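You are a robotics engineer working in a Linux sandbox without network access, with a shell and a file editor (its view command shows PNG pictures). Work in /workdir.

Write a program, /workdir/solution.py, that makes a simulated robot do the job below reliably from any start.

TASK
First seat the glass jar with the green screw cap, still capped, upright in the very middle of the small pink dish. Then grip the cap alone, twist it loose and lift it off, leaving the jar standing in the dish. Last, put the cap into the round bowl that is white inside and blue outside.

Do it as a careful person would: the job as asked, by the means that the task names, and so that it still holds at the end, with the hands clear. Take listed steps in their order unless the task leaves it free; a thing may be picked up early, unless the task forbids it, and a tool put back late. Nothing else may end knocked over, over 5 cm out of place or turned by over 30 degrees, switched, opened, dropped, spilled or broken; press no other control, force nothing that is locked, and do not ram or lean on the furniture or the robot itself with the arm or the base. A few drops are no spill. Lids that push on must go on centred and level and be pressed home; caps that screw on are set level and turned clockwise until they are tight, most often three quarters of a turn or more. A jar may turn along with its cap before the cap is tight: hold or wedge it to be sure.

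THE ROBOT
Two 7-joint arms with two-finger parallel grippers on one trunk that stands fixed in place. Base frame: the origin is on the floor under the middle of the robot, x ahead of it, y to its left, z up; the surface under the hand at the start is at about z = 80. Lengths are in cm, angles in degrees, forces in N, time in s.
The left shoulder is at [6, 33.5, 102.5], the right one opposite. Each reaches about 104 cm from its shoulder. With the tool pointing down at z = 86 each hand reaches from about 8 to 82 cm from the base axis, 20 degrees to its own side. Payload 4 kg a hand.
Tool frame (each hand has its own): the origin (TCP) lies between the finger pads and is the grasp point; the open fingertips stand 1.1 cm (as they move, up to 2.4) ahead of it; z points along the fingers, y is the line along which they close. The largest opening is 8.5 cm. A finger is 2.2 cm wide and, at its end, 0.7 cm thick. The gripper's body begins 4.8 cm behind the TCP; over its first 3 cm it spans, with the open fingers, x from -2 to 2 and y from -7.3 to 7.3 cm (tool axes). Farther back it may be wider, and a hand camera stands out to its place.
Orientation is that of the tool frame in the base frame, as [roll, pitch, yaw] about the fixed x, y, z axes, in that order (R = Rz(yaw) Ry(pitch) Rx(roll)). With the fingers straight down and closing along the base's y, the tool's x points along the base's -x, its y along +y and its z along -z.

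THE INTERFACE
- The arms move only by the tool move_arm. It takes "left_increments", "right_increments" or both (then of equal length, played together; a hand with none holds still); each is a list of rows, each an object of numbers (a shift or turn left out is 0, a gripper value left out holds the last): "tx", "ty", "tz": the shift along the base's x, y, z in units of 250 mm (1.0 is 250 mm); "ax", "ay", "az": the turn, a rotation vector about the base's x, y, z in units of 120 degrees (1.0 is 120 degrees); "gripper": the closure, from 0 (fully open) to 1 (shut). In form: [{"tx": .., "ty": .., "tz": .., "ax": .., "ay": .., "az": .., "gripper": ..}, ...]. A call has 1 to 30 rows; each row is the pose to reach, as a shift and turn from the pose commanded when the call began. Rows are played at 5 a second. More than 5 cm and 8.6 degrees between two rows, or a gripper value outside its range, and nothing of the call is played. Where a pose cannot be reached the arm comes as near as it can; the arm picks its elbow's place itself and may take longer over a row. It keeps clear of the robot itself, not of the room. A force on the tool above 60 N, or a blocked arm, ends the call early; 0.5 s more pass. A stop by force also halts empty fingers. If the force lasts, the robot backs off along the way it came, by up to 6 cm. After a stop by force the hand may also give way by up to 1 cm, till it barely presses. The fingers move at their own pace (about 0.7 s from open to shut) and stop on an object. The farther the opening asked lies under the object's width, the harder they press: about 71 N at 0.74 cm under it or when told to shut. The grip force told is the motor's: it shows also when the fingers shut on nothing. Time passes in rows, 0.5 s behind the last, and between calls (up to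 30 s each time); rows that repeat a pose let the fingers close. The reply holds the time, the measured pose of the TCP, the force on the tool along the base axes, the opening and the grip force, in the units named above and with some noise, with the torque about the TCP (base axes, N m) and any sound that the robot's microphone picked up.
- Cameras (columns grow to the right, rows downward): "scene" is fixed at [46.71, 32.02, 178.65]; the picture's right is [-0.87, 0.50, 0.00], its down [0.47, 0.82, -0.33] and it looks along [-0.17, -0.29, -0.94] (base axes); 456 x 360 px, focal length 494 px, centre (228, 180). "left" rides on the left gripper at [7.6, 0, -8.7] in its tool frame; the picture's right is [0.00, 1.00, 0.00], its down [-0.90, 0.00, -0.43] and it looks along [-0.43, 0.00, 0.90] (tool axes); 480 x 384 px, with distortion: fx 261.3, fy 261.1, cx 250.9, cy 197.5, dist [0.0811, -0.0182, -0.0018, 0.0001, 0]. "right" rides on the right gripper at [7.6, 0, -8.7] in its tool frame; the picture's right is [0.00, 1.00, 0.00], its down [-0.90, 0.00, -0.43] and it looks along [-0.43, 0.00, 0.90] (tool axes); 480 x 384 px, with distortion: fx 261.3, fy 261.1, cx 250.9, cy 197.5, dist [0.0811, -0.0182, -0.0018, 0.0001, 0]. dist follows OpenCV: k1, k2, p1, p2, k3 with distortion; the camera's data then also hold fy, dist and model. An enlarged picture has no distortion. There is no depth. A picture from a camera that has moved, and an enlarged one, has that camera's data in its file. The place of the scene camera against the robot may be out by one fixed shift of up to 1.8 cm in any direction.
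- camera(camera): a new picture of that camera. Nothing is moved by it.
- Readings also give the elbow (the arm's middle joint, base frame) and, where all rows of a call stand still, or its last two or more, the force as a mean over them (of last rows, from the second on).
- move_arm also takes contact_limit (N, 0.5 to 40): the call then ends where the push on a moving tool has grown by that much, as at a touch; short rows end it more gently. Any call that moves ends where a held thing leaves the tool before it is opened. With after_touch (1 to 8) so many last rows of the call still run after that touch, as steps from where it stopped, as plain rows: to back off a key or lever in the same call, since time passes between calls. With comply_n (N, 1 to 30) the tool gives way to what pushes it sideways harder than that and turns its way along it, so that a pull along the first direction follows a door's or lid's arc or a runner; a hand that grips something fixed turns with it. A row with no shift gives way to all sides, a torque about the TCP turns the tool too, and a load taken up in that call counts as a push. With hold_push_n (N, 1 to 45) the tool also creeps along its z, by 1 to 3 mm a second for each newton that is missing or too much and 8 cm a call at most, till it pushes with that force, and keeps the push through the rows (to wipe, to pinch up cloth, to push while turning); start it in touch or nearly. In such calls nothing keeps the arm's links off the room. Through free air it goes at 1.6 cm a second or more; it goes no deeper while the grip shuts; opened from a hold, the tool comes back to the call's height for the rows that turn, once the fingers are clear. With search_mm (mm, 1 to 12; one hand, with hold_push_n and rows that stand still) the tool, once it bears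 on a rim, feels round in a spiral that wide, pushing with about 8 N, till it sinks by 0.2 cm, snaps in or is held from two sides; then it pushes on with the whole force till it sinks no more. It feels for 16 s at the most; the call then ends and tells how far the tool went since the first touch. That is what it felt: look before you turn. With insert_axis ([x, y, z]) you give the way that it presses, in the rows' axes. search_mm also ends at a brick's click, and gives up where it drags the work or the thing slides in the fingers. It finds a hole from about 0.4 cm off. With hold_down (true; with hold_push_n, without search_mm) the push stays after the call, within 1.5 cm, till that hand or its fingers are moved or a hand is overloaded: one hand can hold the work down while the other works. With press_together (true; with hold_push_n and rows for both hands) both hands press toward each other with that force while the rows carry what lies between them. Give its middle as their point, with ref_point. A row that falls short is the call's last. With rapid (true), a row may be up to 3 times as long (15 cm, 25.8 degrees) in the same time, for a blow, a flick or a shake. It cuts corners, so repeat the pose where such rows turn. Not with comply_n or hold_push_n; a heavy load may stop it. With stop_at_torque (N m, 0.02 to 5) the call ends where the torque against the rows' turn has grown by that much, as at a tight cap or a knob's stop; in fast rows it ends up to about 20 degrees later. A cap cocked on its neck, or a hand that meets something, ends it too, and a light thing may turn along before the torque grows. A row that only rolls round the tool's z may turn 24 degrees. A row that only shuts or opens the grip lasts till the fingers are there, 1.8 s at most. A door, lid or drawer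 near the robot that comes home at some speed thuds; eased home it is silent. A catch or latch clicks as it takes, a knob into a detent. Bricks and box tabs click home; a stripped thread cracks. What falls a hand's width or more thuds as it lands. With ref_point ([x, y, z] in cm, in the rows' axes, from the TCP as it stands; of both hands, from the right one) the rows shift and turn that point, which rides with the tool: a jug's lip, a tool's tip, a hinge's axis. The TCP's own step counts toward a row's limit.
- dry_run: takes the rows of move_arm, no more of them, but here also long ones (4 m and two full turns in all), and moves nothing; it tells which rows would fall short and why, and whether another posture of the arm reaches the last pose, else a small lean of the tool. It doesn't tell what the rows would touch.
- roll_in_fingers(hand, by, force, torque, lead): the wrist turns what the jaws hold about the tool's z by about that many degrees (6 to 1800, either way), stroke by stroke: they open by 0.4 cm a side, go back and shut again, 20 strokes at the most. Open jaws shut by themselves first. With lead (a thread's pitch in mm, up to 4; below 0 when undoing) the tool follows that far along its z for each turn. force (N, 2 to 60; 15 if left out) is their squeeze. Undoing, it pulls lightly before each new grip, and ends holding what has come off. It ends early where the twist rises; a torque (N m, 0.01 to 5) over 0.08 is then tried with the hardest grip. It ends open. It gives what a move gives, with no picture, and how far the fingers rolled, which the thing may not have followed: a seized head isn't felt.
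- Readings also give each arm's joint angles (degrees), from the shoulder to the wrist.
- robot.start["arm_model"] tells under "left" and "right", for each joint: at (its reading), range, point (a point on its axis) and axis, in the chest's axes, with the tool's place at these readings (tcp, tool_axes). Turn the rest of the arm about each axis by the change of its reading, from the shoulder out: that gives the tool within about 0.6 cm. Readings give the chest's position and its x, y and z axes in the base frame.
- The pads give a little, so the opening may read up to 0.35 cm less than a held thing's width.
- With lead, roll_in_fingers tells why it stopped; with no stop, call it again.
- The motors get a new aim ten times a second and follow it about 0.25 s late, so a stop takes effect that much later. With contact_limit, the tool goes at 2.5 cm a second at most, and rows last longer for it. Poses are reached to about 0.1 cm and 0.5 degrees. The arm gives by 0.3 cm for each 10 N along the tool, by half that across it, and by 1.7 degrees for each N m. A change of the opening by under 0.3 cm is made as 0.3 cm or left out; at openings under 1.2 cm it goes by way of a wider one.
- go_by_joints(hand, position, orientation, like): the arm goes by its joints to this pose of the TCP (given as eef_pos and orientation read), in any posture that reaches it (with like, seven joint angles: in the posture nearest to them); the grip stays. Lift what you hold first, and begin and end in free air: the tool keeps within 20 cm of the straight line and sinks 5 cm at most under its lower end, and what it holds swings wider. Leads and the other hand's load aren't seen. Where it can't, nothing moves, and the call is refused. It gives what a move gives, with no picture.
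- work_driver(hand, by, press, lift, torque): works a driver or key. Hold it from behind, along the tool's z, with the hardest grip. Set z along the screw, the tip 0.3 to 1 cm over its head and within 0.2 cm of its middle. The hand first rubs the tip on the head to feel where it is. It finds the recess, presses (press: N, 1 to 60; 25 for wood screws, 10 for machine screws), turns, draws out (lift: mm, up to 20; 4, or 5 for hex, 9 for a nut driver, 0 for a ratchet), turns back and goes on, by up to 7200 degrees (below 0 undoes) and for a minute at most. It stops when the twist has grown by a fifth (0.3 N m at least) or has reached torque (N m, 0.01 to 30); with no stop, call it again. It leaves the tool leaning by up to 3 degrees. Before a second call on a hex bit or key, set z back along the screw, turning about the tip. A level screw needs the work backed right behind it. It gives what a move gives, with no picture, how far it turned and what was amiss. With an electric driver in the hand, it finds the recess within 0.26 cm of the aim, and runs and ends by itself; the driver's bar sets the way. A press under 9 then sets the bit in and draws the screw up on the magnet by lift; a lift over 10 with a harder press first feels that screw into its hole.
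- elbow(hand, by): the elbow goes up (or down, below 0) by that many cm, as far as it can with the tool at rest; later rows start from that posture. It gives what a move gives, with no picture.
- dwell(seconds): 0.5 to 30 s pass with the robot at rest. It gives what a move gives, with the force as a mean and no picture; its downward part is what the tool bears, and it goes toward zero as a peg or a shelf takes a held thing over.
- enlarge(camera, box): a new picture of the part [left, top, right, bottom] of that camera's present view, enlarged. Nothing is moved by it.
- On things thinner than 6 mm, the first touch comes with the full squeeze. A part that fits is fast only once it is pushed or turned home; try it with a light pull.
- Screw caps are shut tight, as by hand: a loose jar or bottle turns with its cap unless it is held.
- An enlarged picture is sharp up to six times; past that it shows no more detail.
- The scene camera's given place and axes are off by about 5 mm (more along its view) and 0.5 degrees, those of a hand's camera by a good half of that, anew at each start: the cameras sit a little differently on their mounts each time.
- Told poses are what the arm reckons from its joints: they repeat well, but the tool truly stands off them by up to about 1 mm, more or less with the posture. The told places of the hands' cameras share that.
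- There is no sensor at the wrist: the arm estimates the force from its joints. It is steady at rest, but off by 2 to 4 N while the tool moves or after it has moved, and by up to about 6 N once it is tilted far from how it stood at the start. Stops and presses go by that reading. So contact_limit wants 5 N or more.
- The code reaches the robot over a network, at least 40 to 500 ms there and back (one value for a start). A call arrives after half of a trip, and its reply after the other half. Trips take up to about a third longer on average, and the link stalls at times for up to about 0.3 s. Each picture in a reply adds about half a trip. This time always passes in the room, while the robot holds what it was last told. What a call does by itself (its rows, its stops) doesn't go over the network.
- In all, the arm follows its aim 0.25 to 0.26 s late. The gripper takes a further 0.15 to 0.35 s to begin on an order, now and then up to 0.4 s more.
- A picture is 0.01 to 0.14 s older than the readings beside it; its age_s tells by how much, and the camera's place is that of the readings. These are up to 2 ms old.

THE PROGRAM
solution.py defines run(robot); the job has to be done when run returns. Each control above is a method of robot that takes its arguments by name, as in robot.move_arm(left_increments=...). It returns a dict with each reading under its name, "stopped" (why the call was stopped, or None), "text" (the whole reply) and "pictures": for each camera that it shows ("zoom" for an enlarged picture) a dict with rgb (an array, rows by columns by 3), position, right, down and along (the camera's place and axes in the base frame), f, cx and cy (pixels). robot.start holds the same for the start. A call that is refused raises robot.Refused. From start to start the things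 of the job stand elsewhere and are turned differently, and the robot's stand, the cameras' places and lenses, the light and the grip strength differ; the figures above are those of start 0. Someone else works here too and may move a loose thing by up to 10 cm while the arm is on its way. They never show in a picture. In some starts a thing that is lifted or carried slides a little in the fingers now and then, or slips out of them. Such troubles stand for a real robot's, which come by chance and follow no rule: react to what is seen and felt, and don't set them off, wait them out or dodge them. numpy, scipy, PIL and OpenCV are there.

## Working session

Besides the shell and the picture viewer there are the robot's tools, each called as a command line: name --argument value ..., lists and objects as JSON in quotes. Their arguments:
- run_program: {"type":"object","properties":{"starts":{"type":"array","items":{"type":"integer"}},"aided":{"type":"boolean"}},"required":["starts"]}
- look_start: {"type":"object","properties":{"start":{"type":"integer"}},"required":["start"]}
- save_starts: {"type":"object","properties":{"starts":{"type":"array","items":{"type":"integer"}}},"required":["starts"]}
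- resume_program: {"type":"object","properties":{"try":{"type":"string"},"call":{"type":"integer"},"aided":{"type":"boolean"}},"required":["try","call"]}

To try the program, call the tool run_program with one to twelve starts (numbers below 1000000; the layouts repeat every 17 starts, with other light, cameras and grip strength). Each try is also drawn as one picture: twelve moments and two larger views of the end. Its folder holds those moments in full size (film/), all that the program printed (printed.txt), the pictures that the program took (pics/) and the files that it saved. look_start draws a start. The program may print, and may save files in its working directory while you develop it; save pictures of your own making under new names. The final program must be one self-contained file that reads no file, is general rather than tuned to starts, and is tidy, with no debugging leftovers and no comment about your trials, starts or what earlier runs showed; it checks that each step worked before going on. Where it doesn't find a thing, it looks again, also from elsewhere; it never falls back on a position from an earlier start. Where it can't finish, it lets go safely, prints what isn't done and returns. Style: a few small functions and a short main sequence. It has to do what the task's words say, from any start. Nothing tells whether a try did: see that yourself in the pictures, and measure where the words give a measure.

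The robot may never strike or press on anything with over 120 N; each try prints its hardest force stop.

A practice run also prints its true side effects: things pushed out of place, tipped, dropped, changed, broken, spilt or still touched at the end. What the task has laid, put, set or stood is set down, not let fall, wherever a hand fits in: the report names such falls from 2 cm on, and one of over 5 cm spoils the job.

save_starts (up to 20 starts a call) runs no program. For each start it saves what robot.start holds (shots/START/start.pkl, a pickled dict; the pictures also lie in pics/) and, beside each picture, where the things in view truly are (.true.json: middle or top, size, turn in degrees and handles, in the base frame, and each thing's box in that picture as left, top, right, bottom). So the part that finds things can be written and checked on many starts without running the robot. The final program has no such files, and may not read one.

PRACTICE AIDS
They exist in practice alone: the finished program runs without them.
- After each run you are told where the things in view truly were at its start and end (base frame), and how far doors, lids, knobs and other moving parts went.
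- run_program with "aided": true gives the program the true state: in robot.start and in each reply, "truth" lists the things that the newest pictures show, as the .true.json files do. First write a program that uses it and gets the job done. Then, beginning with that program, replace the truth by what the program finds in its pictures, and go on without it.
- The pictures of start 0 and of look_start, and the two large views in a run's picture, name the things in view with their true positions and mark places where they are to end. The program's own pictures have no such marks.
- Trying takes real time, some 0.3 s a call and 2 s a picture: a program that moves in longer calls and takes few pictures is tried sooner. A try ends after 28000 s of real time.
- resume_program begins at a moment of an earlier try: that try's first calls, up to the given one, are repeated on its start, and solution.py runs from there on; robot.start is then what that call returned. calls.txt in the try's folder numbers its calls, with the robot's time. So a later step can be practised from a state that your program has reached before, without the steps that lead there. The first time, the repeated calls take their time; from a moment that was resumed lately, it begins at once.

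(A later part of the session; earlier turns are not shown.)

run_program --starts '[0,1,2,4,10,13,14,15,16]' --aided true

```text
start 0: the program ran to its end; ended at 241 s after 117 calls; force stops 0; side effects: none; picture: runs/020_start0/film.png
truly, at the start (base frame, cm): mint jar middle [30.1, 22.6, 85.4], turned -1.0 degrees; jewellery dish top [60.3, 15.0, 80.3], turned 35.0 degrees; lid middle [30.1, 22.6, 90.4], turned -1.0 degrees; cereal bowl top [36.3, 5.8, 80.8], turned 25.0 degrees; cereal bowl middle [36.3, 5.8, 83.4], turned 25.0 degrees; calculator seven key middle [43.7, 43.1, 82.4], slid to -0.0 (shut 0.0, open 0.2); calculator four key middle [40.5, 43.1, 82.4], slid to -0.0 (shut 0.0, open 0.2); calculator eight key middle [43.7, 39.7, 82.4], slid to -0.0 (shut 0.0, open 0.2); calculator one key middle [37.3, 43.1, 82.4], slid to -0.0 (shut 0.0, open 0.2); calculator five key middle [40.5, 39.7, 82.4], slid to -0.0 (shut 0.0, open 0.2); cased card middle [54.0, 57.0, 80.3], turned -84.0 degrees; calculator two key middle [37.3, 39.7, 82.4], slid to -0.0 (shut 0.0, open 0.2); calculator clear key middle [34.1, 43.1, 82.4], slid to -0.0 (shut 0.0, open 0.2); calculator nine key middle [43.7, 36.3, 82.4], slid to -0.0 (shut 0.0, open 0.2); calculator middle [42.0, 38.0, 81.1], turned -90.0 degrees; cased card middle [37.0, 58.0, 80.3], turned -98.0 degrees
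truly, at the end (base frame, cm): mint jar middle [60.3, 15.0, 85.8], turned 34.0 degrees; lid middle [36.5, 5.7, 81.5], turned -140.0 degrees; cereal bowl top [36.3, 5.8, 80.8], turned 25.0 degrees; arcade game right button middle [38.5, -36.5, 88.2], slid to -0.0 (shut 0.0, open 0.3); arcade game left button middle [38.5, -32.0, 88.2], slid to -0.0 (shut 0.0, open 0.3); arcade game start button middle [38.5, -44.0, 88.2], slid to -0.0 (shut 0.0, open 0.3); arcade game middle [47.5, -42.0, 101.3], turned -90.0 degrees; arcade game fire button middle [38.5, -51.5, 88.2], slid to -0.0 (shut 0.0, open 0.3); calculator zero key middle [34.1, 39.7, 82.4], slid to -0.0 (shut 0.0, open 0.2); calculator equals key middle [34.1, 36.3, 82.4], slid to -0.0 (shut 0.0, open 0.2); arcade game switch middle [32.0, -52.0, 83.7], turned to -0.0 degrees (shut 0.0, open 50.0); calculator plus key middle [34.1, 32.9, 82.4], slid to -0.0 (shut 0.0, open 0.2); calculator three key middle [37.3, 36.3, 82.4], slid to -0.0 (shut 0.0, open 0.2); calculator minus key middle [37.3, 32.9, 82.4], slid to -0.0 (shut 0.0, open 0.2); calculator six key middle [40.5, 36.3, 82.4], slid to -0.0 (shut 0.0, open 0.2); calculator times key middle [40.5, 32.9, 82.4], slid to -0.0 (shut 0.0, open 0.2)
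truly, parts that move: calculator seven key slides from 0 (shut) to 2 (open) mm: -0 at the start, -0 to -0 on the way, -0 at the end; calculator four key slides from 0 (shut) to 2 (open) mm: -0 at the start, -0 to -0 on the way, -0 at the end; calculator eight key slides from 0 (shut) to 2 (open) mm: -0 at the start, -0 to -0 on the way, -0 at the end; calculator one key slides from 0 (shut) to 2 (open) mm: -0 at the start, -0 to -0 on the way, -0 at the end; calculator five key slides from 0 (shut) to 2 (open) mm: -0 at the start, -0 to -0 on the way, -0 at the end; calculator two key slides from 0 (shut) to 2 (open) mm: -0 at the start, -0 to -0 on the way, -0 at the end; calculator clear key slides from 0 (shut) to 2 (open) mm: -0 at the start, -0 to -0 on the way, -0 at the end; calculator nine key slides from 0 (shut) to 2 (open) mm: -0 at the start, -0 to -0 on the way, -0 at the end
Done: the open jar stands in the dish and its cap lies in the bowl.

start 1: the program ran to its end; ended at 236 s after 120 calls; force stops 0; side effects: none; picture: runs/020_start1/film.png
truly, at the start (base frame, cm): mint jar middle [34.4, 5.2, 85.4], turned 2.0 degrees; jewellery dish top [53.0, 4.7, 80.3], turned 82.0 degrees; lid middle [34.4, 5.2, 90.4], turned 2.0 degrees; cereal bowl top [49.7, -13.5, 80.8], turned -149.0 degrees; arcade game left button middle [38.5, -32.0, 88.2], slid to -0.0 (shut 0.0, open 0.3); cereal bowl middle [49.7, -13.5, 83.4], turned -149.0 degrees; arcade game middle [47.5, -42.0, 101.3], turned -90.0 degrees; arcade game right button middle [38.5, -36.5, 88.2], slid to -0.0 (shut 0.0, open 0.3); calculator divide key middle [43.7, 32.9, 82.4], slid to -0.0 (shut 0.0, open 0.2); calculator times key middle [40.5, 32.9, 82.4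], slid to -0.0 (shut 0.0, open 0.2); calculator nine key middle [43.7, 36.3, 82.4], slid to -0.0 (shut 0.0, open 0.2); calculator six key middle [40.5, 36.3, 82.4], slid to -0.0 (shut 0.0, open 0.2); calculator minus key middle [37.3, 32.9, 82.4], slid to -0.0 (shut 0.0, open 0.2); calculator eight key middle [43.7, 39.7, 82.4], slid to -0.0 (shut 0.0, open 0.2); calculator three key middle [37.3, 36.3, 82.4], slid to -0.0 (shut 0.0, open 0.2); calculator plus key middle [34.1, 32.9, 82.4], slid to -0.0 (shut 0.0, open 0.2)
truly, at the end (base frame, cm): mint jar middle [53.0, 4.7, 85.8], turned 84.0 degrees; lid middle [49.8, -13.5, 81.5], turned 29.0 degrees; cereal bowl top [49.7, -13.5, 80.8], turned -149.0 degrees; arcade game right button middle [38.5, -36.5, 88.2], slid to -0.0 (shut 0.0, open 0.3); arcade game left button middle [38.5, -32.0, 88.2], slid to -0.0 (shut 0.0, open 0.3); arcade game start button middle [38.5, -44.0, 88.2], slid to -0.0 (shut 0.0, open 0.3); arcade game middle [47.5, -42.0, 101.3], turned -90.0 degrees; arcade game fire button middle [38.5, -51.5, 88.2], slid to -0.0 (shut 0.0, open 0.3); calculator clear key middle [34.1, 43.1, 82.4], slid to -0.0 (shut 0.0, open 0.2); calculator zero key middle [34.1, 39.7, 82.4], slid to -0.0 (shut 0.0, open 0.2); calculator equals key middle [34.1, 36.3, 82.4], slid to -0.0 (shut 0.0, open 0.2); arcade game switch middle [32.0, -52.0, 83.7], turned to -0.0 degrees (shut 0.0, open 50.0); calculator one key middle [37.3, 43.1, 82.4], slid to -0.0 (shut 0.0, open 0.2); calculator two key middle [37.3, 39.7, 82.4], slid to -0.0 (shut 0.0, open 0.2); calculator plus key middle [34.1, 32.9, 82.4], slid to -0.0 (shut 0.0, open 0.2); calculator three key middle [37.3, 36.3, 82.4], slid to -0.0 (shut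 0.0, open 0.2)
truly, parts that move: arcade game left button slides from 0 (shut) to 3 (open) mm: -0 at the start, -0 to -0 on the way, -0 at the end; arcade game right button slides from 0 (shut) to 3 (open) mm: -0 at the start, -0 to -0 on the way, -0 at the end; calculator divide key slides from 0 (shut) to 2 (open) mm: -0 at the start, -0 to -0 on the way, -0 at the end; calculator times key slides from 0 (shut) to 2 (open) mm: -0 at the start, -0 to -0 on the way, -0 at the end; calculator nine key slides from 0 (shut) to 2 (open) mm: -0 at the start, -0 to -0 on the way, -0 at the end; calculator six key slides from 0 (shut) to 2 (open) mm: -0 at the start, -0 to -0 on the way, -0 at the end; calculator minus key slides from 0 (shut) to 2 (open) mm: -0 at the start, -0 to -0 on the way, -0 at the end; calculator eight key slides from 0 (shut) to 2 (open) mm: -0 at the start, -0 to -0 on the way, -0 at the end
Done: the open jar stands in the dish and its cap lies in the bowl.

start 2: the program ran to its end; ended at 241 s after 117 calls; force stops 0; side effects: none; picture: runs/020_start2/film.png
truly, at the start (base frame, cm): mint jar middle [39.6, 5.2, 85.4], turned 11.0 degrees; jewellery dish top [44.1, 21.9, 80.3], turned -17.0 degrees; lid middle [39.6, 5.2, 90.4], turned 11.0 degrees; cereal bowl top [60.6, -12.2, 80.8], turned 107.0 degrees; jewellery dish middle [44.1, 21.9, 80.9], turned -17.0 degrees; calculator minus key middle [42.3, 32.9, 82.4], slid to -0.0 (shut 0.0, open 0.2); calculator plus key middle [39.1, 32.9, 82.4], slid to -0.0 (shut 0.0, open 0.2); arcade game left button middle [43.5, -32.0, 88.2], slid to -0.0 (shut 0.0, open 0.3); calculator times key middle [45.5, 32.9, 82.4], slid to -0.0 (shut 0.0, open 0.2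); calculator divide key middle [48.7, 32.9, 82.4], slid to -0.0 (shut 0.0, open 0.2); calculator three key middle [42.3, 36.3, 82.4], slid to -0.0 (shut 0.0, open 0.2); calculator equals key middle [39.1, 36.3, 82.4], slid to -0.0 (shut 0.0, open 0.2); cereal bowl middle [60.6, -12.2, 83.4], turned 107.0 degrees; calculator six key middle [45.5, 36.3, 82.4], slid to -0.0 (shut 0.0, open 0.2); calculator nine key middle [48.7, 36.3, 82.4], slid to -0.0 (shut 0.0, open 0.2); calculator two key middle [42.3, 39.7, 82.4], slid to -0.0 (shut 0.0, open 0.2)
truly, at the end (base frame, cm): mint jar middle [44.1, 21.9, 85.8], turned 14.0 degrees; lid middle [60.6, -12.5, 81.5], turned -163.0 degrees; cereal bowl top [60.5, -12.3, 80.8], turned 108.0 degrees; arcade game right button middle [43.5, -36.5, 88.2], slid to -0.0 (shut 0.0, open 0.3); arcade game left button middle [43.5, -32.0, 88.2], slid to -0.0 (shut 0.0, open 0.3); arcade game start button middle [43.5, -44.0, 88.2], slid to -0.0 (shut 0.0, open 0.3); arcade game fire button middle [43.5, -51.5, 88.2], slid to -0.0 (shut 0.0, open 0.3); arcade game middle [52.5, -42.0, 101.3], turned -90.0 degrees; calculator clear key middle [39.1, 43.1, 82.4], slid to -0.0 (shut 0.0, open 0.2); calculator zero key middle [39.1, 39.7, 82.4], slid to -0.0 (shut 0.0, open 0.2); arcade game switch middle [37.0, -52.0, 83.7], turned to -0.0 degrees (shut 0.0, open 50.0); calculator equals key middle [39.1, 36.3, 82.4], slid to -0.0 (shut 0.0, open 0.2); calculator plus key middle [39.1, 32.9, 82.4], slid to -0.0 (shut 0.0, open 0.2); calculator one key middle [42.3, 43.1, 82.4], slid to -0.0 (shut 0.0, open 0.2); calculator two key middle [42.3, 39.7, 82.4], slid to -0.0 (shut 0.0, open 0.2); calculator three key middle [42.3, 36.3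, 82.4], slid to -0.0 (shut 0.0, open 0.2)
truly, parts that move: calculator minus key slides from 0 (shut) to 2 (open) mm: -0 at the start, -0 to -0 on the way, -0 at the end; calculator plus key slides from 0 (shut) to 2 (open) mm: -0 at the start, -0 to -0 on the way, -0 at the end; arcade game left button slides from 0 (shut) to 3 (open) mm: -0 at the start, -0 to -0 on the way, -0 at the end; calculator times key slides from 0 (shut) to 2 (open) mm: -0 at the start, -0 to -0 on the way, -0 at the end; calculator divide key slides from 0 (shut) to 2 (open) mm: -0 at the start, -0 to -0 on the way, -0 at the end; calculator three key slides from 0 (shut) to 2 (open) mm: -0 at the start, -0 to -0 on the way, -0 at the end; calculator equals key slides from 0 (shut) to 2 (open) mm: -0 at the start, -0 to -0 on the way, -0 at the end; calculator six key slides from 0 (shut) to 2 (open) mm: -0 at the start, -0 to -0 on the way, -0 at the end
Done: the open jar stands in the dish and its cap lies in the bowl.

start 4: the program ran to its end; ended at 259 s after 117 calls; force stops 0; side effects: none; picture: runs/020_start4/film.png
truly, at the start (base frame, cm): mint jar middle [43.8, -2.3, 85.4], turned 92.0 degrees; jewellery dish top [48.9, 14.4, 80.3], turned 105.0 degrees; lid middle [43.8, -2.3, 90.4], turned 92.0 degrees; cereal bowl top [36.7, -17.8, 80.8], turned -133.0 degrees; jewellery dish middle [48.9, 14.4, 80.9], turned 105.0 degrees; arcade game left button middle [38.5, -37.0, 88.2], slid to -0.0 (shut 0.0, open 0.3); cereal bowl middle [36.7, -17.8, 83.4], turned -133.0 degrees; calculator divide key middle [43.7, 27.9, 82.4], slid to -0.0 (shut 0.0, open 0.2); calculator times key middle [40.5, 27.9, 82.4], slid to -0.0 (shut 0.0,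 open 0.2); calculator minus key middle [37.3, 27.9, 82.4], slid to -0.0 (shut 0.0, open 0.2); calculator plus key middle [34.1, 27.9, 82.4], slid to -0.0 (shut 0.0, open 0.2); calculator nine key middle [43.7, 31.3, 82.4], slid to -0.0 (shut 0.0, open 0.2); calculator six key middle [40.5, 31.3, 82.4], slid to -0.0 (shut 0.0, open 0.2); arcade game right button middle [38.5, -41.5, 88.2], slid to -0.0 (shut 0.0, open 0.3); calculator three key middle [37.3, 31.3, 82.4], slid to -0.0 (shut 0.0, open 0.2); calculator equals key middle [34.1, 31.3, 82.4], slid to -0.0 (shut 0.0, open 0.2)
truly, at the end (base frame, cm): mint jar middle [48.8, 14.5, 85.8], turned -160.0 degrees; lid middle [37.0, -18.0, 81.5], turned 27.0 degrees; cereal bowl top [36.7, -17.8, 80.8], turned -133.0 degrees; arcade game left button middle [38.5, -37.0, 88.2], slid to -0.0 (shut 0.0, open 0.3); arcade game right button middle [38.5, -41.5, 88.2], slid to -0.0 (shut 0.0, open 0.3); arcade game start button middle [38.5, -49.0, 88.2], slid to -0.0 (shut 0.0, open 0.3); arcade game middle [47.5, -47.0, 101.3], turned -90.0 degrees; calculator clear key middle [34.1, 38.1, 82.4], slid to -0.0 (shut 0.0, open 0.2); calculator zero key middle [34.1, 34.7, 82.4], slid to -0.0 (shut 0.0, open 0.2); calculator one key middle [37.3, 38.1, 82.4], slid to -0.0 (shut 0.0, open 0.2); calculator equals key middle [34.1, 31.3, 82.4], slid to -0.0 (shut 0.0, open 0.2); calculator two key middle [37.3, 34.7, 82.4], slid to -0.0 (shut 0.0, open 0.2); calculator four key middle [40.5, 38.1, 82.4], slid to -0.0 (shut 0.0, open 0.2); calculator three key middle [37.3, 31.3, 82.4], slid to -0.0 (shut 0.0, open 0.2); calculator plus key middle [34.1, 27.9, 82.4], slid to -0.0 (shut 0.0, open 0.2); calculator five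 key middle [40.5, 34.7, 82.4], slid to -0.0 (shut 0.0, open 0.2)
truly, parts that move: arcade game left button slides from 0 (shut) to 3 (open) mm: -0 at the start, -0 to -0 on the way, -0 at the end; calculator divide key slides from 0 (shut) to 2 (open) mm: -0 at the start, -0 to -0 on the way, -0 at the end; calculator times key slides from 0 (shut) to 2 (open) mm: -0 at the start, -0 to -0 on the way, -0 at the end; calculator minus key slides from 0 (shut) to 2 (open) mm: -0 at the start, -0 to -0 on the way, -0 at the end; calculator plus key slides from 0 (shut) to 2 (open) mm: -0 at the start, -0 to -0 on the way, -0 at the end; calculator nine key slides from 0 (shut) to 2 (open) mm: -0 at the start, -0 to -0 on the way, -0 at the end; calculator six key slides from 0 (shut) to 2 (open) mm: -0 at the start, -0 to -0 on the way, -0 at the end; arcade game right button slides from 0 (shut) to 3 (open) mm: -0 at the start, -0 to -0 on the way, -0 at the end
Done: the open jar stands in the dish and its cap lies in the bowl.

start 10: the program ran to its end; ended at 241 s after 120 calls; force stops 0; side effects: none; picture: runs/020_start10/film.png
truly, at the start (base frame, cm): mint jar middle [49.2, 0.2, 85.4], turned 129.0 degrees; jewellery dish top [32.8, 21.0, 80.3], turned -94.0 degrees; lid middle [49.2, 0.2, 90.4], turned 129.0 degrees; cereal bowl top [57.4, -15.3, 80.8], turned 9.0 degrees; jewellery dish middle [32.8, 21.0, 80.9], turned -94.0 degrees; calculator divide key middle [43.7, 32.9, 82.4], slid to -0.0 (shut 0.0, open 0.2); calculator times key middle [40.5, 32.9, 82.4], slid to -0.0 (shut 0.0, open 0.2); calculator minus key middle [37.3, 32.9, 82.4], slid to -0.0 (shut 0.0, open 0.2); calculator plus key middle [34.1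, 32.9, 82.4], slid to -0.0 (shut 0.0, open 0.2); arcade game left button middle [38.5, -32.0, 88.2], slid to -0.0 (shut 0.0, open 0.3); calculator nine key middle [43.7, 36.3, 82.4], slid to -0.0 (shut 0.0, open 0.2); calculator six key middle [40.5, 36.3, 82.4], slid to -0.0 (shut 0.0, open 0.2); arcade game middle [47.5, -42.0, 101.3], turned -90.0 degrees; calculator three key middle [37.3, 36.3, 82.4], slid to -0.0 (shut 0.0, open 0.2); calculator equals key middle [34.1, 36.3, 82.4], slid to -0.0 (shut 0.0, open 0.2); calculator middle [42.0, 38.0, 81.1], turned -90.0 degrees
truly, at the end (base frame, cm): mint jar middle [32.9, 21.0, 85.8], turned -145.0 degrees; lid middle [57.6, -15.4, 81.5], turned 175.0 degrees; cereal bowl top [57.4, -15.3, 80.8], turned 9.0 degrees; arcade game right button middle [38.5, -36.5, 88.2], slid to -0.0 (shut 0.0, open 0.3); arcade game left button middle [38.5, -32.0, 88.2], slid to -0.0 (shut 0.0, open 0.3); arcade game start button middle [38.5, -44.0, 88.2], slid to -0.0 (shut 0.0, open 0.3); arcade game middle [47.5, -42.0, 101.3], turned -90.0 degrees; arcade game fire button middle [38.5, -51.5, 88.2], slid to -0.0 (shut 0.0, open 0.3); calculator clear key middle [34.1, 43.1, 82.4], slid to -0.0 (shut 0.0, open 0.2); calculator zero key middle [34.1, 39.7, 82.4], slid to -0.0 (shut 0.0, open 0.2); calculator equals key middle [34.1, 36.3, 82.4], slid to -0.0 (shut 0.0, open 0.2); arcade game switch middle [32.0, -52.0, 83.7], turned to -0.0 degrees (shut 0.0, open 50.0); calculator one key middle [37.3, 43.1, 82.4], slid to -0.0 (shut 0.0, open 0.2); calculator two key middle [37.3, 39.7, 82.4], slid to -0.0 (shut 0.0, open 0.2); calculator plus key middle [34.1, 32.9, 82.4], slid to -0.0 (shut 0.0, open 0.2); calculator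 three key middle [37.3, 36.3, 82.4], slid to -0.0 (shut 0.0, open 0.2)
truly, parts that move: calculator divide key slides from 0 (shut) to 2 (open) mm: -0 at the start, -0 to -0 on the way, -0 at the end; calculator times key slides from 0 (shut) to 2 (open) mm: -0 at the start, -0 to -0 on the way, -0 at the end; calculator minus key slides from 0 (shut) to 2 (open) mm: -0 at the start, -0 to -0 on the way, -0 at the end; calculator plus key slides from 0 (shut) to 2 (open) mm: -0 at the start, -0 to -0 on the way, -0 at the end; arcade game left button slides from 0 (shut) to 3 (open) mm: -0 at the start, -0 to -0 on the way, -0 at the end; calculator nine key slides from 0 (shut) to 2 (open) mm: -0 at the start, -0 to -0 on the way, -0 at the end; calculator six key slides from 0 (shut) to 2 (open) mm: -0 at the start, -0 to -0 on the way, -0 at the end; calculator three key slides from 0 (shut) to 2 (open) mm: -0 at the start, -0 to -0 on the way, -0 at the end
Done: the open jar stands in the dish and its cap lies in the bowl.

start 13: the program ran to its end; ended at 264 s after 121 calls; force stops 0; side effects: none; picture: runs/020_start13/film.png
truly, at the start (base frame, cm): mint jar middle [30.8, -6.6, 85.4], turned 113.0 degrees; jewellery dish top [56.1, 9.8, 80.3], turned -160.0 degrees; lid middle [30.8, -6.6, 90.4], turned 113.0 degrees; cereal bowl top [48.7, -6.8, 80.8], turned -99.0 degrees; arcade game middle [47.5, -42.0, 101.3], turned -90.0 degrees; arcade game left button middle [38.5, -32.0, 88.2], slid to -0.0 (shut 0.0, open 0.3); arcade game right button middle [38.5, -36.5, 88.2], slid to -0.0 (shut 0.0, open 0.3); jewellery dish middle [56.1, 9.8, 80.9], turned -160.0 degrees; arcade game start button middle [38.5,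 -44.0, 88.2], slid to -0.0 (shut 0.0, open 0.3); cereal bowl middle [48.7, -6.8, 83.4], turned -99.0 degrees; calculator divide key middle [43.7, 32.9, 82.4], slid to -0.0 (shut 0.0, open 0.2); calculator times key middle [40.5, 32.9, 82.4], slid to -0.0 (shut 0.0, open 0.2); calculator minus key middle [37.3, 32.9, 82.4], slid to -0.0 (shut 0.0, open 0.2); calculator plus key middle [34.1, 32.9, 82.4], slid to -0.0 (shut 0.0, open 0.2); calculator nine key middle [43.7, 36.3, 82.4], slid to -0.0 (shut 0.0, open 0.2); calculator six key middle [40.5, 36.3, 82.4], slid to -0.0 (shut 0.0, open 0.2)
truly, at the end (base frame, cm): mint jar middle [56.2, 9.8, 85.8], turned 133.0 degrees; lid middle [49.0, -6.9, 81.5], turned 69.0 degrees; cereal bowl top [48.7, -6.8, 80.8], turned -99.0 degrees; arcade game right button middle [38.5, -36.5, 88.2], slid to -0.0 (shut 0.0, open 0.3); arcade game left button middle [38.5, -32.0, 88.2], slid to -0.0 (shut 0.0, open 0.3); arcade game start button middle [38.5, -44.0, 88.2], slid to -0.0 (shut 0.0, open 0.3); arcade game middle [47.5, -42.0, 101.3], turned -90.0 degrees; arcade game fire button middle [38.5, -51.5, 88.2], slid to -0.0 (shut 0.0, open 0.3); calculator clear key middle [34.1, 43.1, 82.4], slid to -0.0 (shut 0.0, open 0.2); calculator zero key middle [34.1, 39.7, 82.4], slid to -0.0 (shut 0.0, open 0.2); calculator equals key middle [34.1, 36.3, 82.4], slid to -0.0 (shut 0.0, open 0.2); arcade game switch middle [32.0, -52.0, 83.7], turned to -0.0 degrees (shut 0.0, open 50.0); calculator one key middle [37.3, 43.1, 82.4], slid to -0.0 (shut 0.0, open 0.2); calculator two key middle [37.3, 39.7, 82.4], slid to -0.0 (shut 0.0, open 0.2); calculator plus key middle [34.1, 32.9, 82.4], slid to -0.0 (shut 0.0, open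 0.2); calculator three key middle [37.3, 36.3, 82.4], slid to -0.0 (shut 0.0, open 0.2)
truly, parts that move: arcade game left button slides from 0 (shut) to 3 (open) mm: -0 at the start, -0 to -0 on the way, -0 at the end; arcade game right button slides from 0 (shut) to 3 (open) mm: -0 at the start, -0 to -0 on the way, -0 at the end; arcade game start button slides from 0 (shut) to 3 (open) mm: -0 at the start, -0 to -0 on the way, -0 at the end; calculator divide key slides from 0 (shut) to 2 (open) mm: -0 at the start, -0 to -0 on the way, -0 at the end; calculator times key slides from 0 (shut) to 2 (open) mm: -0 at the start, -0 to -0 on the way, -0 at the end; calculator minus key slides from 0 (shut) to 2 (open) mm: -0 at the start, -0 to -0 on the way, -0 at the end; calculator plus key slides from 0 (shut) to 2 (open) mm: -0 at the start, -0 to -0 on the way, -0 at the end; calculator nine key slides from 0 (shut) to 2 (open) mm: -0 at the start, -0 to -0 on the way, -0 at the end
Done: the open jar stands in the dish and its cap lies in the bowl.

start 14: the program ran to its end; ended at 250 s after 129 calls; force stops 0; side effects: none; picture: runs/020_start14/film.png
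truly, at the start (base frame, cm): mint jar middle [31.1, -1.3, 85.4], turned 87.0 degrees; jewellery dish top [53.4, 4.3, 80.3], turned -78.0 degrees; lid middle [31.1, -1.3, 90.4], turned 87.0 degrees; cereal bowl top [61.5, -14.5, 80.8], turned -118.0 degrees; arcade game left button middle [38.5, -37.0, 88.2], slid to -0.0 (shut 0.0, open 0.3); calculator divide key middle [43.7, 27.9, 82.4], slid to -0.0 (shut 0.0, open 0.2); calculator times key middle [40.5, 27.9, 82.4], slid to -0.0 (shut 0.0, open 0.2); calculator minus key middle [37.3, 27.9, 82.4], slid to -0.0 (shut 0.0, open 0.2); arcade game right button middle [38.5, -41.5, 88.2], slid to -0.0 (shut 0.0, open 0.3); jewellery dish middle [53.4, 4.3, 80.9], turned -78.0 degrees; calculator plus key middle [34.1, 27.9, 82.4], slid to -0.0 (shut 0.0, open 0.2); calculator nine key middle [43.7, 31.3, 82.4], slid to -0.0 (shut 0.0, open 0.2); arcade game middle [47.5, -47.0, 101.3], turned -90.0 degrees; calculator six key middle [40.5, 31.3, 82.4], slid to -0.0 (shut 0.0, open 0.2); calculator three key middle [37.3, 31.3, 82.4], slid to -0.0 (shut 0.0, open 0.2); calculator equals key middle [34.1, 31.3, 82.4], slid to -0.0 (shut 0.0, open 0.2)
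truly, at the end (base frame, cm): mint jar middle [53.4, 4.4, 85.8], turned -172.0 degrees; lid middle [61.8, -14.6, 81.5], turned 124.0 degrees; cereal bowl top [61.5, -14.5, 80.8], turned -118.0 degrees; arcade game left button middle [38.5, -37.0, 88.2], slid to -0.0 (shut 0.0, open 0.3); arcade game right button middle [38.5, -41.5, 88.2], slid to -0.0 (shut 0.0, open 0.3); arcade game start button middle [38.5, -49.0, 88.2], slid to -0.0 (shut 0.0, open 0.3); arcade game middle [47.5, -47.0, 101.3], turned -90.0 degrees; calculator clear key middle [34.1, 38.1, 82.4], slid to -0.0 (shut 0.0, open 0.2); calculator zero key middle [34.1, 34.7, 82.4], slid to -0.0 (shut 0.0, open 0.2); arcade game fire button middle [38.5, -56.5, 88.2], slid to -0.0 (shut 0.0, open 0.3); calculator one key middle [37.3, 38.1, 82.4], slid to -0.0 (shut 0.0, open 0.2); calculator equals key middle [34.1, 31.3, 82.4], slid to -0.0 (shut 0.0, open 0.2); calculator two key middle [37.3, 34.7, 82.4], slid to -0.0 (shut 0.0, open 0.2); calculator four key middle [40.5, 38.1, 82.4], slid to -0.0 (shut 0.0, open 0.2); calculator three key middle [37.3, 31.3, 82.4], slid to -0.0 (shut 0.0, open 0.2); calculator plus key middle [34.1, 27.9, 82.4], slid to -0.0 (shut 0.0, open 0.2)
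truly, parts that move: arcade game left button slides from 0 (shut) to 3 (open) mm: -0 at the start, -0 to -0 on the way, -0 at the end; calculator divide key slides from 0 (shut) to 2 (open) mm: -0 at the start, -0 to -0 on the way, -0 at the end; calculator times key slides from 0 (shut) to 2 (open) mm: -0 at the start, -0 to -0 on the way, -0 at the end; calculator minus key slides from 0 (shut) to 2 (open) mm: -0 at the start, -0 to -0 on the way, -0 at the end; arcade game right button slides from 0 (shut) to 3 (open) mm: -0 at the start, -0 to -0 on the way, -0 at the end; calculator plus key slides from 0 (shut) to 2 (open) mm: -0 at the start, -0 to -0 on the way, -0 at the end; calculator nine key slides from 0 (shut) to 2 (open) mm: -0 at the start, -0 to -0 on the way, -0 at the end; calculator six key slides from 0 (shut) to 2 (open) mm: -0 at the start, -0 to -0 on the way, -0 at the end
Trying again: the right hand fell short of its goal
Done: the open jar stands in the dish and its cap lies in the bowl.

start 15: the program ran to its end; ended at 277 s after 136 calls; force stops 0; side effects: none; picture: runs/020_start15/film.png
truly, at the start (base frame, cm): mint jar middle [45.3, 0.3, 85.4], turned 174.0 degrees; jewellery dish top [48.6, 21.0, 80.3], turned 53.0 degrees; lid middle [45.3, 0.3, 90.4], turned 174.0 degrees; cereal bowl top [41.9, -16.7, 80.8], turned 102.0 degrees; cereal bowl middle [41.9, -16.7, 83.4], turned 102.0 degrees; arcade game left button middle [38.5, -32.0, 88.2], slid to -0.0 (shut 0.0, open 0.3); arcade game right button middle [38.5, -36.5, 88.2], slid to -0.0 (shut 0.0, open 0.3); arcade game middle [47.5, -42.0, 101.3], turned -90.0 degrees; calculator times key middle [40.5, 32.9, 82.4], slid to -0.0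 (shut 0.0, open 0.2); calculator divide key middle [43.7, 32.9, 82.4], slid to -0.0 (shut 0.0, open 0.2); calculator minus key middle [37.3, 32.9, 82.4], slid to -0.0 (shut 0.0, open 0.2); jewellery dish middle [48.6, 21.0, 80.9], turned 53.0 degrees; calculator plus key middle [34.1, 32.9, 82.4], slid to -0.0 (shut 0.0, open 0.2); calculator six key middle [40.5, 36.3, 82.4], slid to -0.0 (shut 0.0, open 0.2); calculator nine key middle [43.7, 36.3, 82.4], slid to -0.0 (shut 0.0, open 0.2); calculator three key middle [37.3, 36.3, 82.4], slid to -0.0 (shut 0.0, open 0.2)
truly, at the end (base frame, cm): mint jar middle [48.7, 21.2, 85.8], turned -119.0 degrees; lid middle [42.2, -16.8, 81.5], turned 58.0 degrees; cereal bowl top [41.9, -16.6, 80.8], turned 102.0 degrees; arcade game right button middle [38.5, -36.5, 88.2], slid to -0.0 (shut 0.0, open 0.3); arcade game left button middle [38.5, -32.0, 88.2], slid to -0.0 (shut 0.0, open 0.3); arcade game start button middle [38.5, -44.0, 88.2], slid to -0.0 (shut 0.0, open 0.3); arcade game middle [47.5, -42.0, 101.3], turned -90.0 degrees; calculator clear key middle [34.1, 43.1, 82.4], slid to -0.0 (shut 0.0, open 0.2); calculator zero key middle [34.1, 39.7, 82.4], slid to -0.0 (shut 0.0, open 0.2); calculator equals key middle [34.1, 36.3, 82.4], slid to -0.0 (shut 0.0, open 0.2); arcade game switch middle [32.0, -52.0, 83.7], turned to -0.0 degrees (shut 0.0, open 50.0); calculator one key middle [37.3, 43.1, 82.4], slid to -0.0 (shut 0.0, open 0.2); calculator two key middle [37.3, 39.7, 82.4], slid to -0.0 (shut 0.0, open 0.2); calculator plus key middle [34.1, 32.9, 82.4], slid to -0.0 (shut 0.0, open 0.2); calculator three key middle [37.3, 36.3, 82.4], slid to -0.0 (shut 0.0, open 0.2); calculator minus key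 middle [37.3, 32.9, 82.4], slid to -0.0 (shut 0.0, open 0.2)
truly, parts that move: arcade game left button slides from 0 (shut) to 3 (open) mm: -0 at the start, -0 to -0 on the way, -0 at the end; arcade game right button slides from 0 (shut) to 3 (open) mm: -0 at the start, -0 to -0 on the way, -0 at the end; calculator times key slides from 0 (shut) to 2 (open) mm: -0 at the start, -0 to -0 on the way, -0 at the end; calculator divide key slides from 0 (shut) to 2 (open) mm: -0 at the start, -0 to -0 on the way, -0 at the end; calculator minus key slides from 0 (shut) to 2 (open) mm: -0 at the start, -0 to -0 on the way, -0 at the end; calculator plus key slides from 0 (shut) to 2 (open) mm: -0 at the start, -0 to -0 on the way, -0 at the end; calculator six key slides from 0 (shut) to 2 (open) mm: -0 at the start, -0 to -0 on the way, -0 at the end; calculator nine key slides from 0 (shut) to 2 (open) mm: -0 at the start, -0 to -0 on the way, -0 at the end
Trying again: stopped in row 9 (left hand): the held thing left the tool; the commanded pose is now the measured one
Done: the open jar stands in the dish and its cap lies in the bowl.

start 16: the program ran to its end; ended at 258 s after 137 calls; force stops 0; side effects: none; picture: runs/020_start16/film.png
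truly, at the start (base frame, cm): mint jar middle [31.0, -10.1, 85.4], turned -2.0 degrees; jewellery dish top [38.7, 12.9, 80.3], turned -6.0 degrees; lid middle [31.0, -10.1, 90.4], turned -2.0 degrees; cereal bowl top [59.3, -7.5, 80.8], turned -150.0 degrees; arcade game middle [47.5, -42.0, 101.3], turned -90.0 degrees; arcade game left button middle [38.5, -32.0, 88.2], slid to -0.0 (shut 0.0, open 0.3); jewellery dish middle [38.7, 12.9, 80.9], turned -6.0 degrees; arcade game right button middle [38.5, -36.5, 88.2], slid to -0.0 (shut 0.0, open 0.3); calculator divide key middle [43.7, 32.9, 82.4], slid to -0.0 (shut 0.0, open 0.2); calculator times key middle [40.5, 32.9, 82.4], slid to -0.0 (shut 0.0, open 0.2); calculator minus key middle [37.3, 32.9, 82.4], slid to -0.0 (shut 0.0, open 0.2); calculator plus key middle [34.1, 32.9, 82.4], slid to -0.0 (shut 0.0, open 0.2); arcade game start button middle [38.5, -44.0, 88.2], slid to -0.0 (shut 0.0, open 0.3); calculator nine key middle [43.7, 36.3, 82.4], slid to -0.0 (shut 0.0, open 0.2); calculator six key middle [40.5, 36.3, 82.4], slid to -0.0 (shut 0.0, open 0.2); calculator three key middle [37.3, 36.3, 82.4], slid to -0.0 (shut 0.0, open 0.2)
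truly, at the end (base frame, cm): mint jar middle [38.9, 12.9, 85.8], turned -7.0 degrees; lid middle [50.8, 17.2, 80.7], turned 41.0 degrees; cereal bowl top [59.3, -7.5, 80.8], turned -150.0 degrees; jewellery dish middle [38.7, 12.9, 80.9], turned -6.0 degrees; calculator times key middle [40.5, 32.9, 82.4], slid to -0.0 (shut 0.0, open 0.2); calculator divide key middle [43.7, 32.9, 82.4], slid to -0.0 (shut 0.0, open 0.2); calculator minus key middle [37.3, 32.9, 82.4], slid to -0.0 (shut 0.0, open 0.2); calculator plus key middle [34.1, 32.9, 82.4], slid to -0.0 (shut 0.0, open 0.2); calculator six key middle [40.5, 36.3, 82.4], slid to -0.0 (shut 0.0, open 0.2); calculator nine key middle [43.7, 36.3, 82.4], slid to -0.0 (shut 0.0, open 0.2); calculator three key middle [37.3, 36.3, 82.4], slid to -0.0 (shut 0.0, open 0.2); calculator equals key middle [34.1, 36.3, 82.4], slid to -0.0 (shut 0.0, open 0.2); calculator middle [42.0, 38.0, 81.1], turned -90.0 degrees; calculator five key middle [40.5, 39.7, 82.4], slid to -0.0 (shut 0.0, open 0.2); calculator eight key middle [43.7, 39.7, 82.4], slid to -0.0 (shut 0.0, open 0.2); calculator two key middle [37.3, 39.7, 82.4], slid to -0.0 (shut 0.0, open 0.2)
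truly, parts that move: arcade game left button slides from 0 (shut) to 3 (open) mm: -0 at the start, -0 to -0 on the way, -0 at the end; arcade game right button slides from 0 (shut) to 3 (open) mm: -0 at the start, -0 to -0 on the way, -0 at the end; calculator divide key slides from 0 (shut) to 2 (open) mm: -0 at the start, -0 to -0 on the way, -0 at the end; calculator times key slides from 0 (shut) to 2 (open) mm: -0 at the start, -0 to -0 on the way, -0 at the end; calculator minus key slides from 0 (shut) to 2 (open) mm: -0 at the start, -0 to -0 on the way, -0 at the end; calculator plus key slides from 0 (shut) to 2 (open) mm: -0 at the start, -0 to -0 on the way, -0 at the end; arcade game start button slides from 0 (shut) to 3 (open) mm: -0 at the start, -0 to -0 on the way, -0 at the end; calculator nine key slides from 0 (shut) to 2 (open) mm: -0 at the start, -0 to -0 on the way, -0 at the end
Trying again: the right hand fell short of its goal
Trying again: the right hand fell short of its goal
Trying again: the right hand fell short of its goal
Not done: the right hand fell short of its goal
```

```bash
cd /workdir; python3 dev/sum.py 020 | cut -c1-220
```

```text
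020_start0 calls 117 t 240.6 low [91.88] | none: bowl@SEARCH bowl@SEARCH
      hold right 46
020_start1 calls 120 t 235.8 low [91.82] | none: bowl@SEARCH bowl@SEARCH bowl@SEARCH bowl@SEARCH bowl@SEARCH
      hold left -66
020_start10 calls 120 t 240.7 low [91.89] | none: bowl@SEARCH bowl@SEARCH bowl@SEARCH
      hold left -88
020_start13 calls 121 t 264.0 low [91.77] | none: bowl@SEARCH bowl@SEARCH bowl@SEARCH
      hold left -66
020_start14 calls 129 t 250.1 low [92.65, 91.8] | none: bowl@SEARCH bowl@SEARCH bowl@SEARCH bowl@SEARCH bowl@SEARCH bowl@SEARCH bowl@SEARCH
      hold left -66
      #110 SEARCH  ['right hand out of reach, approached as far as the arm can: row 7 (row 7: joint 6 at its end (1 is at the sh
      #110 !! search the right hand fell short of its goal
020_start15 calls 136 t 277.2 low [91.78] | none: bowl@SEARCH
      #39 CARRY stopped in row 9 (left hand): the held thing left the tool; the commanded pose is now the measured one 
      hold right 44
020_start16 calls 137 t 258.0 low [91.81] | none: bowl@SEARCH bowl@SEARCH bowl@SEARCH bowl@SEARCH bowl@SEARCH bowl@SEARCH bowl@SEARCH bowl@SEARCH bowl@SEARCH bowl@SEARCH bowl@SEARCH bowl@SEARCH bowl@SEARCH bowl@SEARCH bo
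      hold left -82
      #106 SEARCH  ['right hand out of reach, approached as far as the arm can: row 7 (row 7: joint 6 at its end (1 is at the sh
      #106 !! search the right hand fell short of its goal
      #114 SEARCH  ['right hand out of reach, approached as far as the arm can: row 7 (row 7: joint 6 at its end (1 is at the sh
      #114 !! search the right hand fell short of its goal
      #122 SEARCH  ['right hand out of reach, approached as far as the arm can: row 7 (row 7: joint 6 at its end (1 is at the sh
      #122 !! search the right hand fell short of its goal
      #130 SEARCH  ['right hand out of reach, approached as far as the arm can: row 7 (row 7: joint 6 at its end (1 is at the sh
      #130 !! search the right hand fell short of its goal
      #134 touch SEARCH z93.2
020_start2 calls 117 t 240.4 low [91.84] | none: bowl@SEARCH bowl@SEARCH bowl@SEARCH
      hold right 46
020_start4 calls 117 t 258.9 low [91.84] | none: bowl@SEARCH
      hold right 36
```

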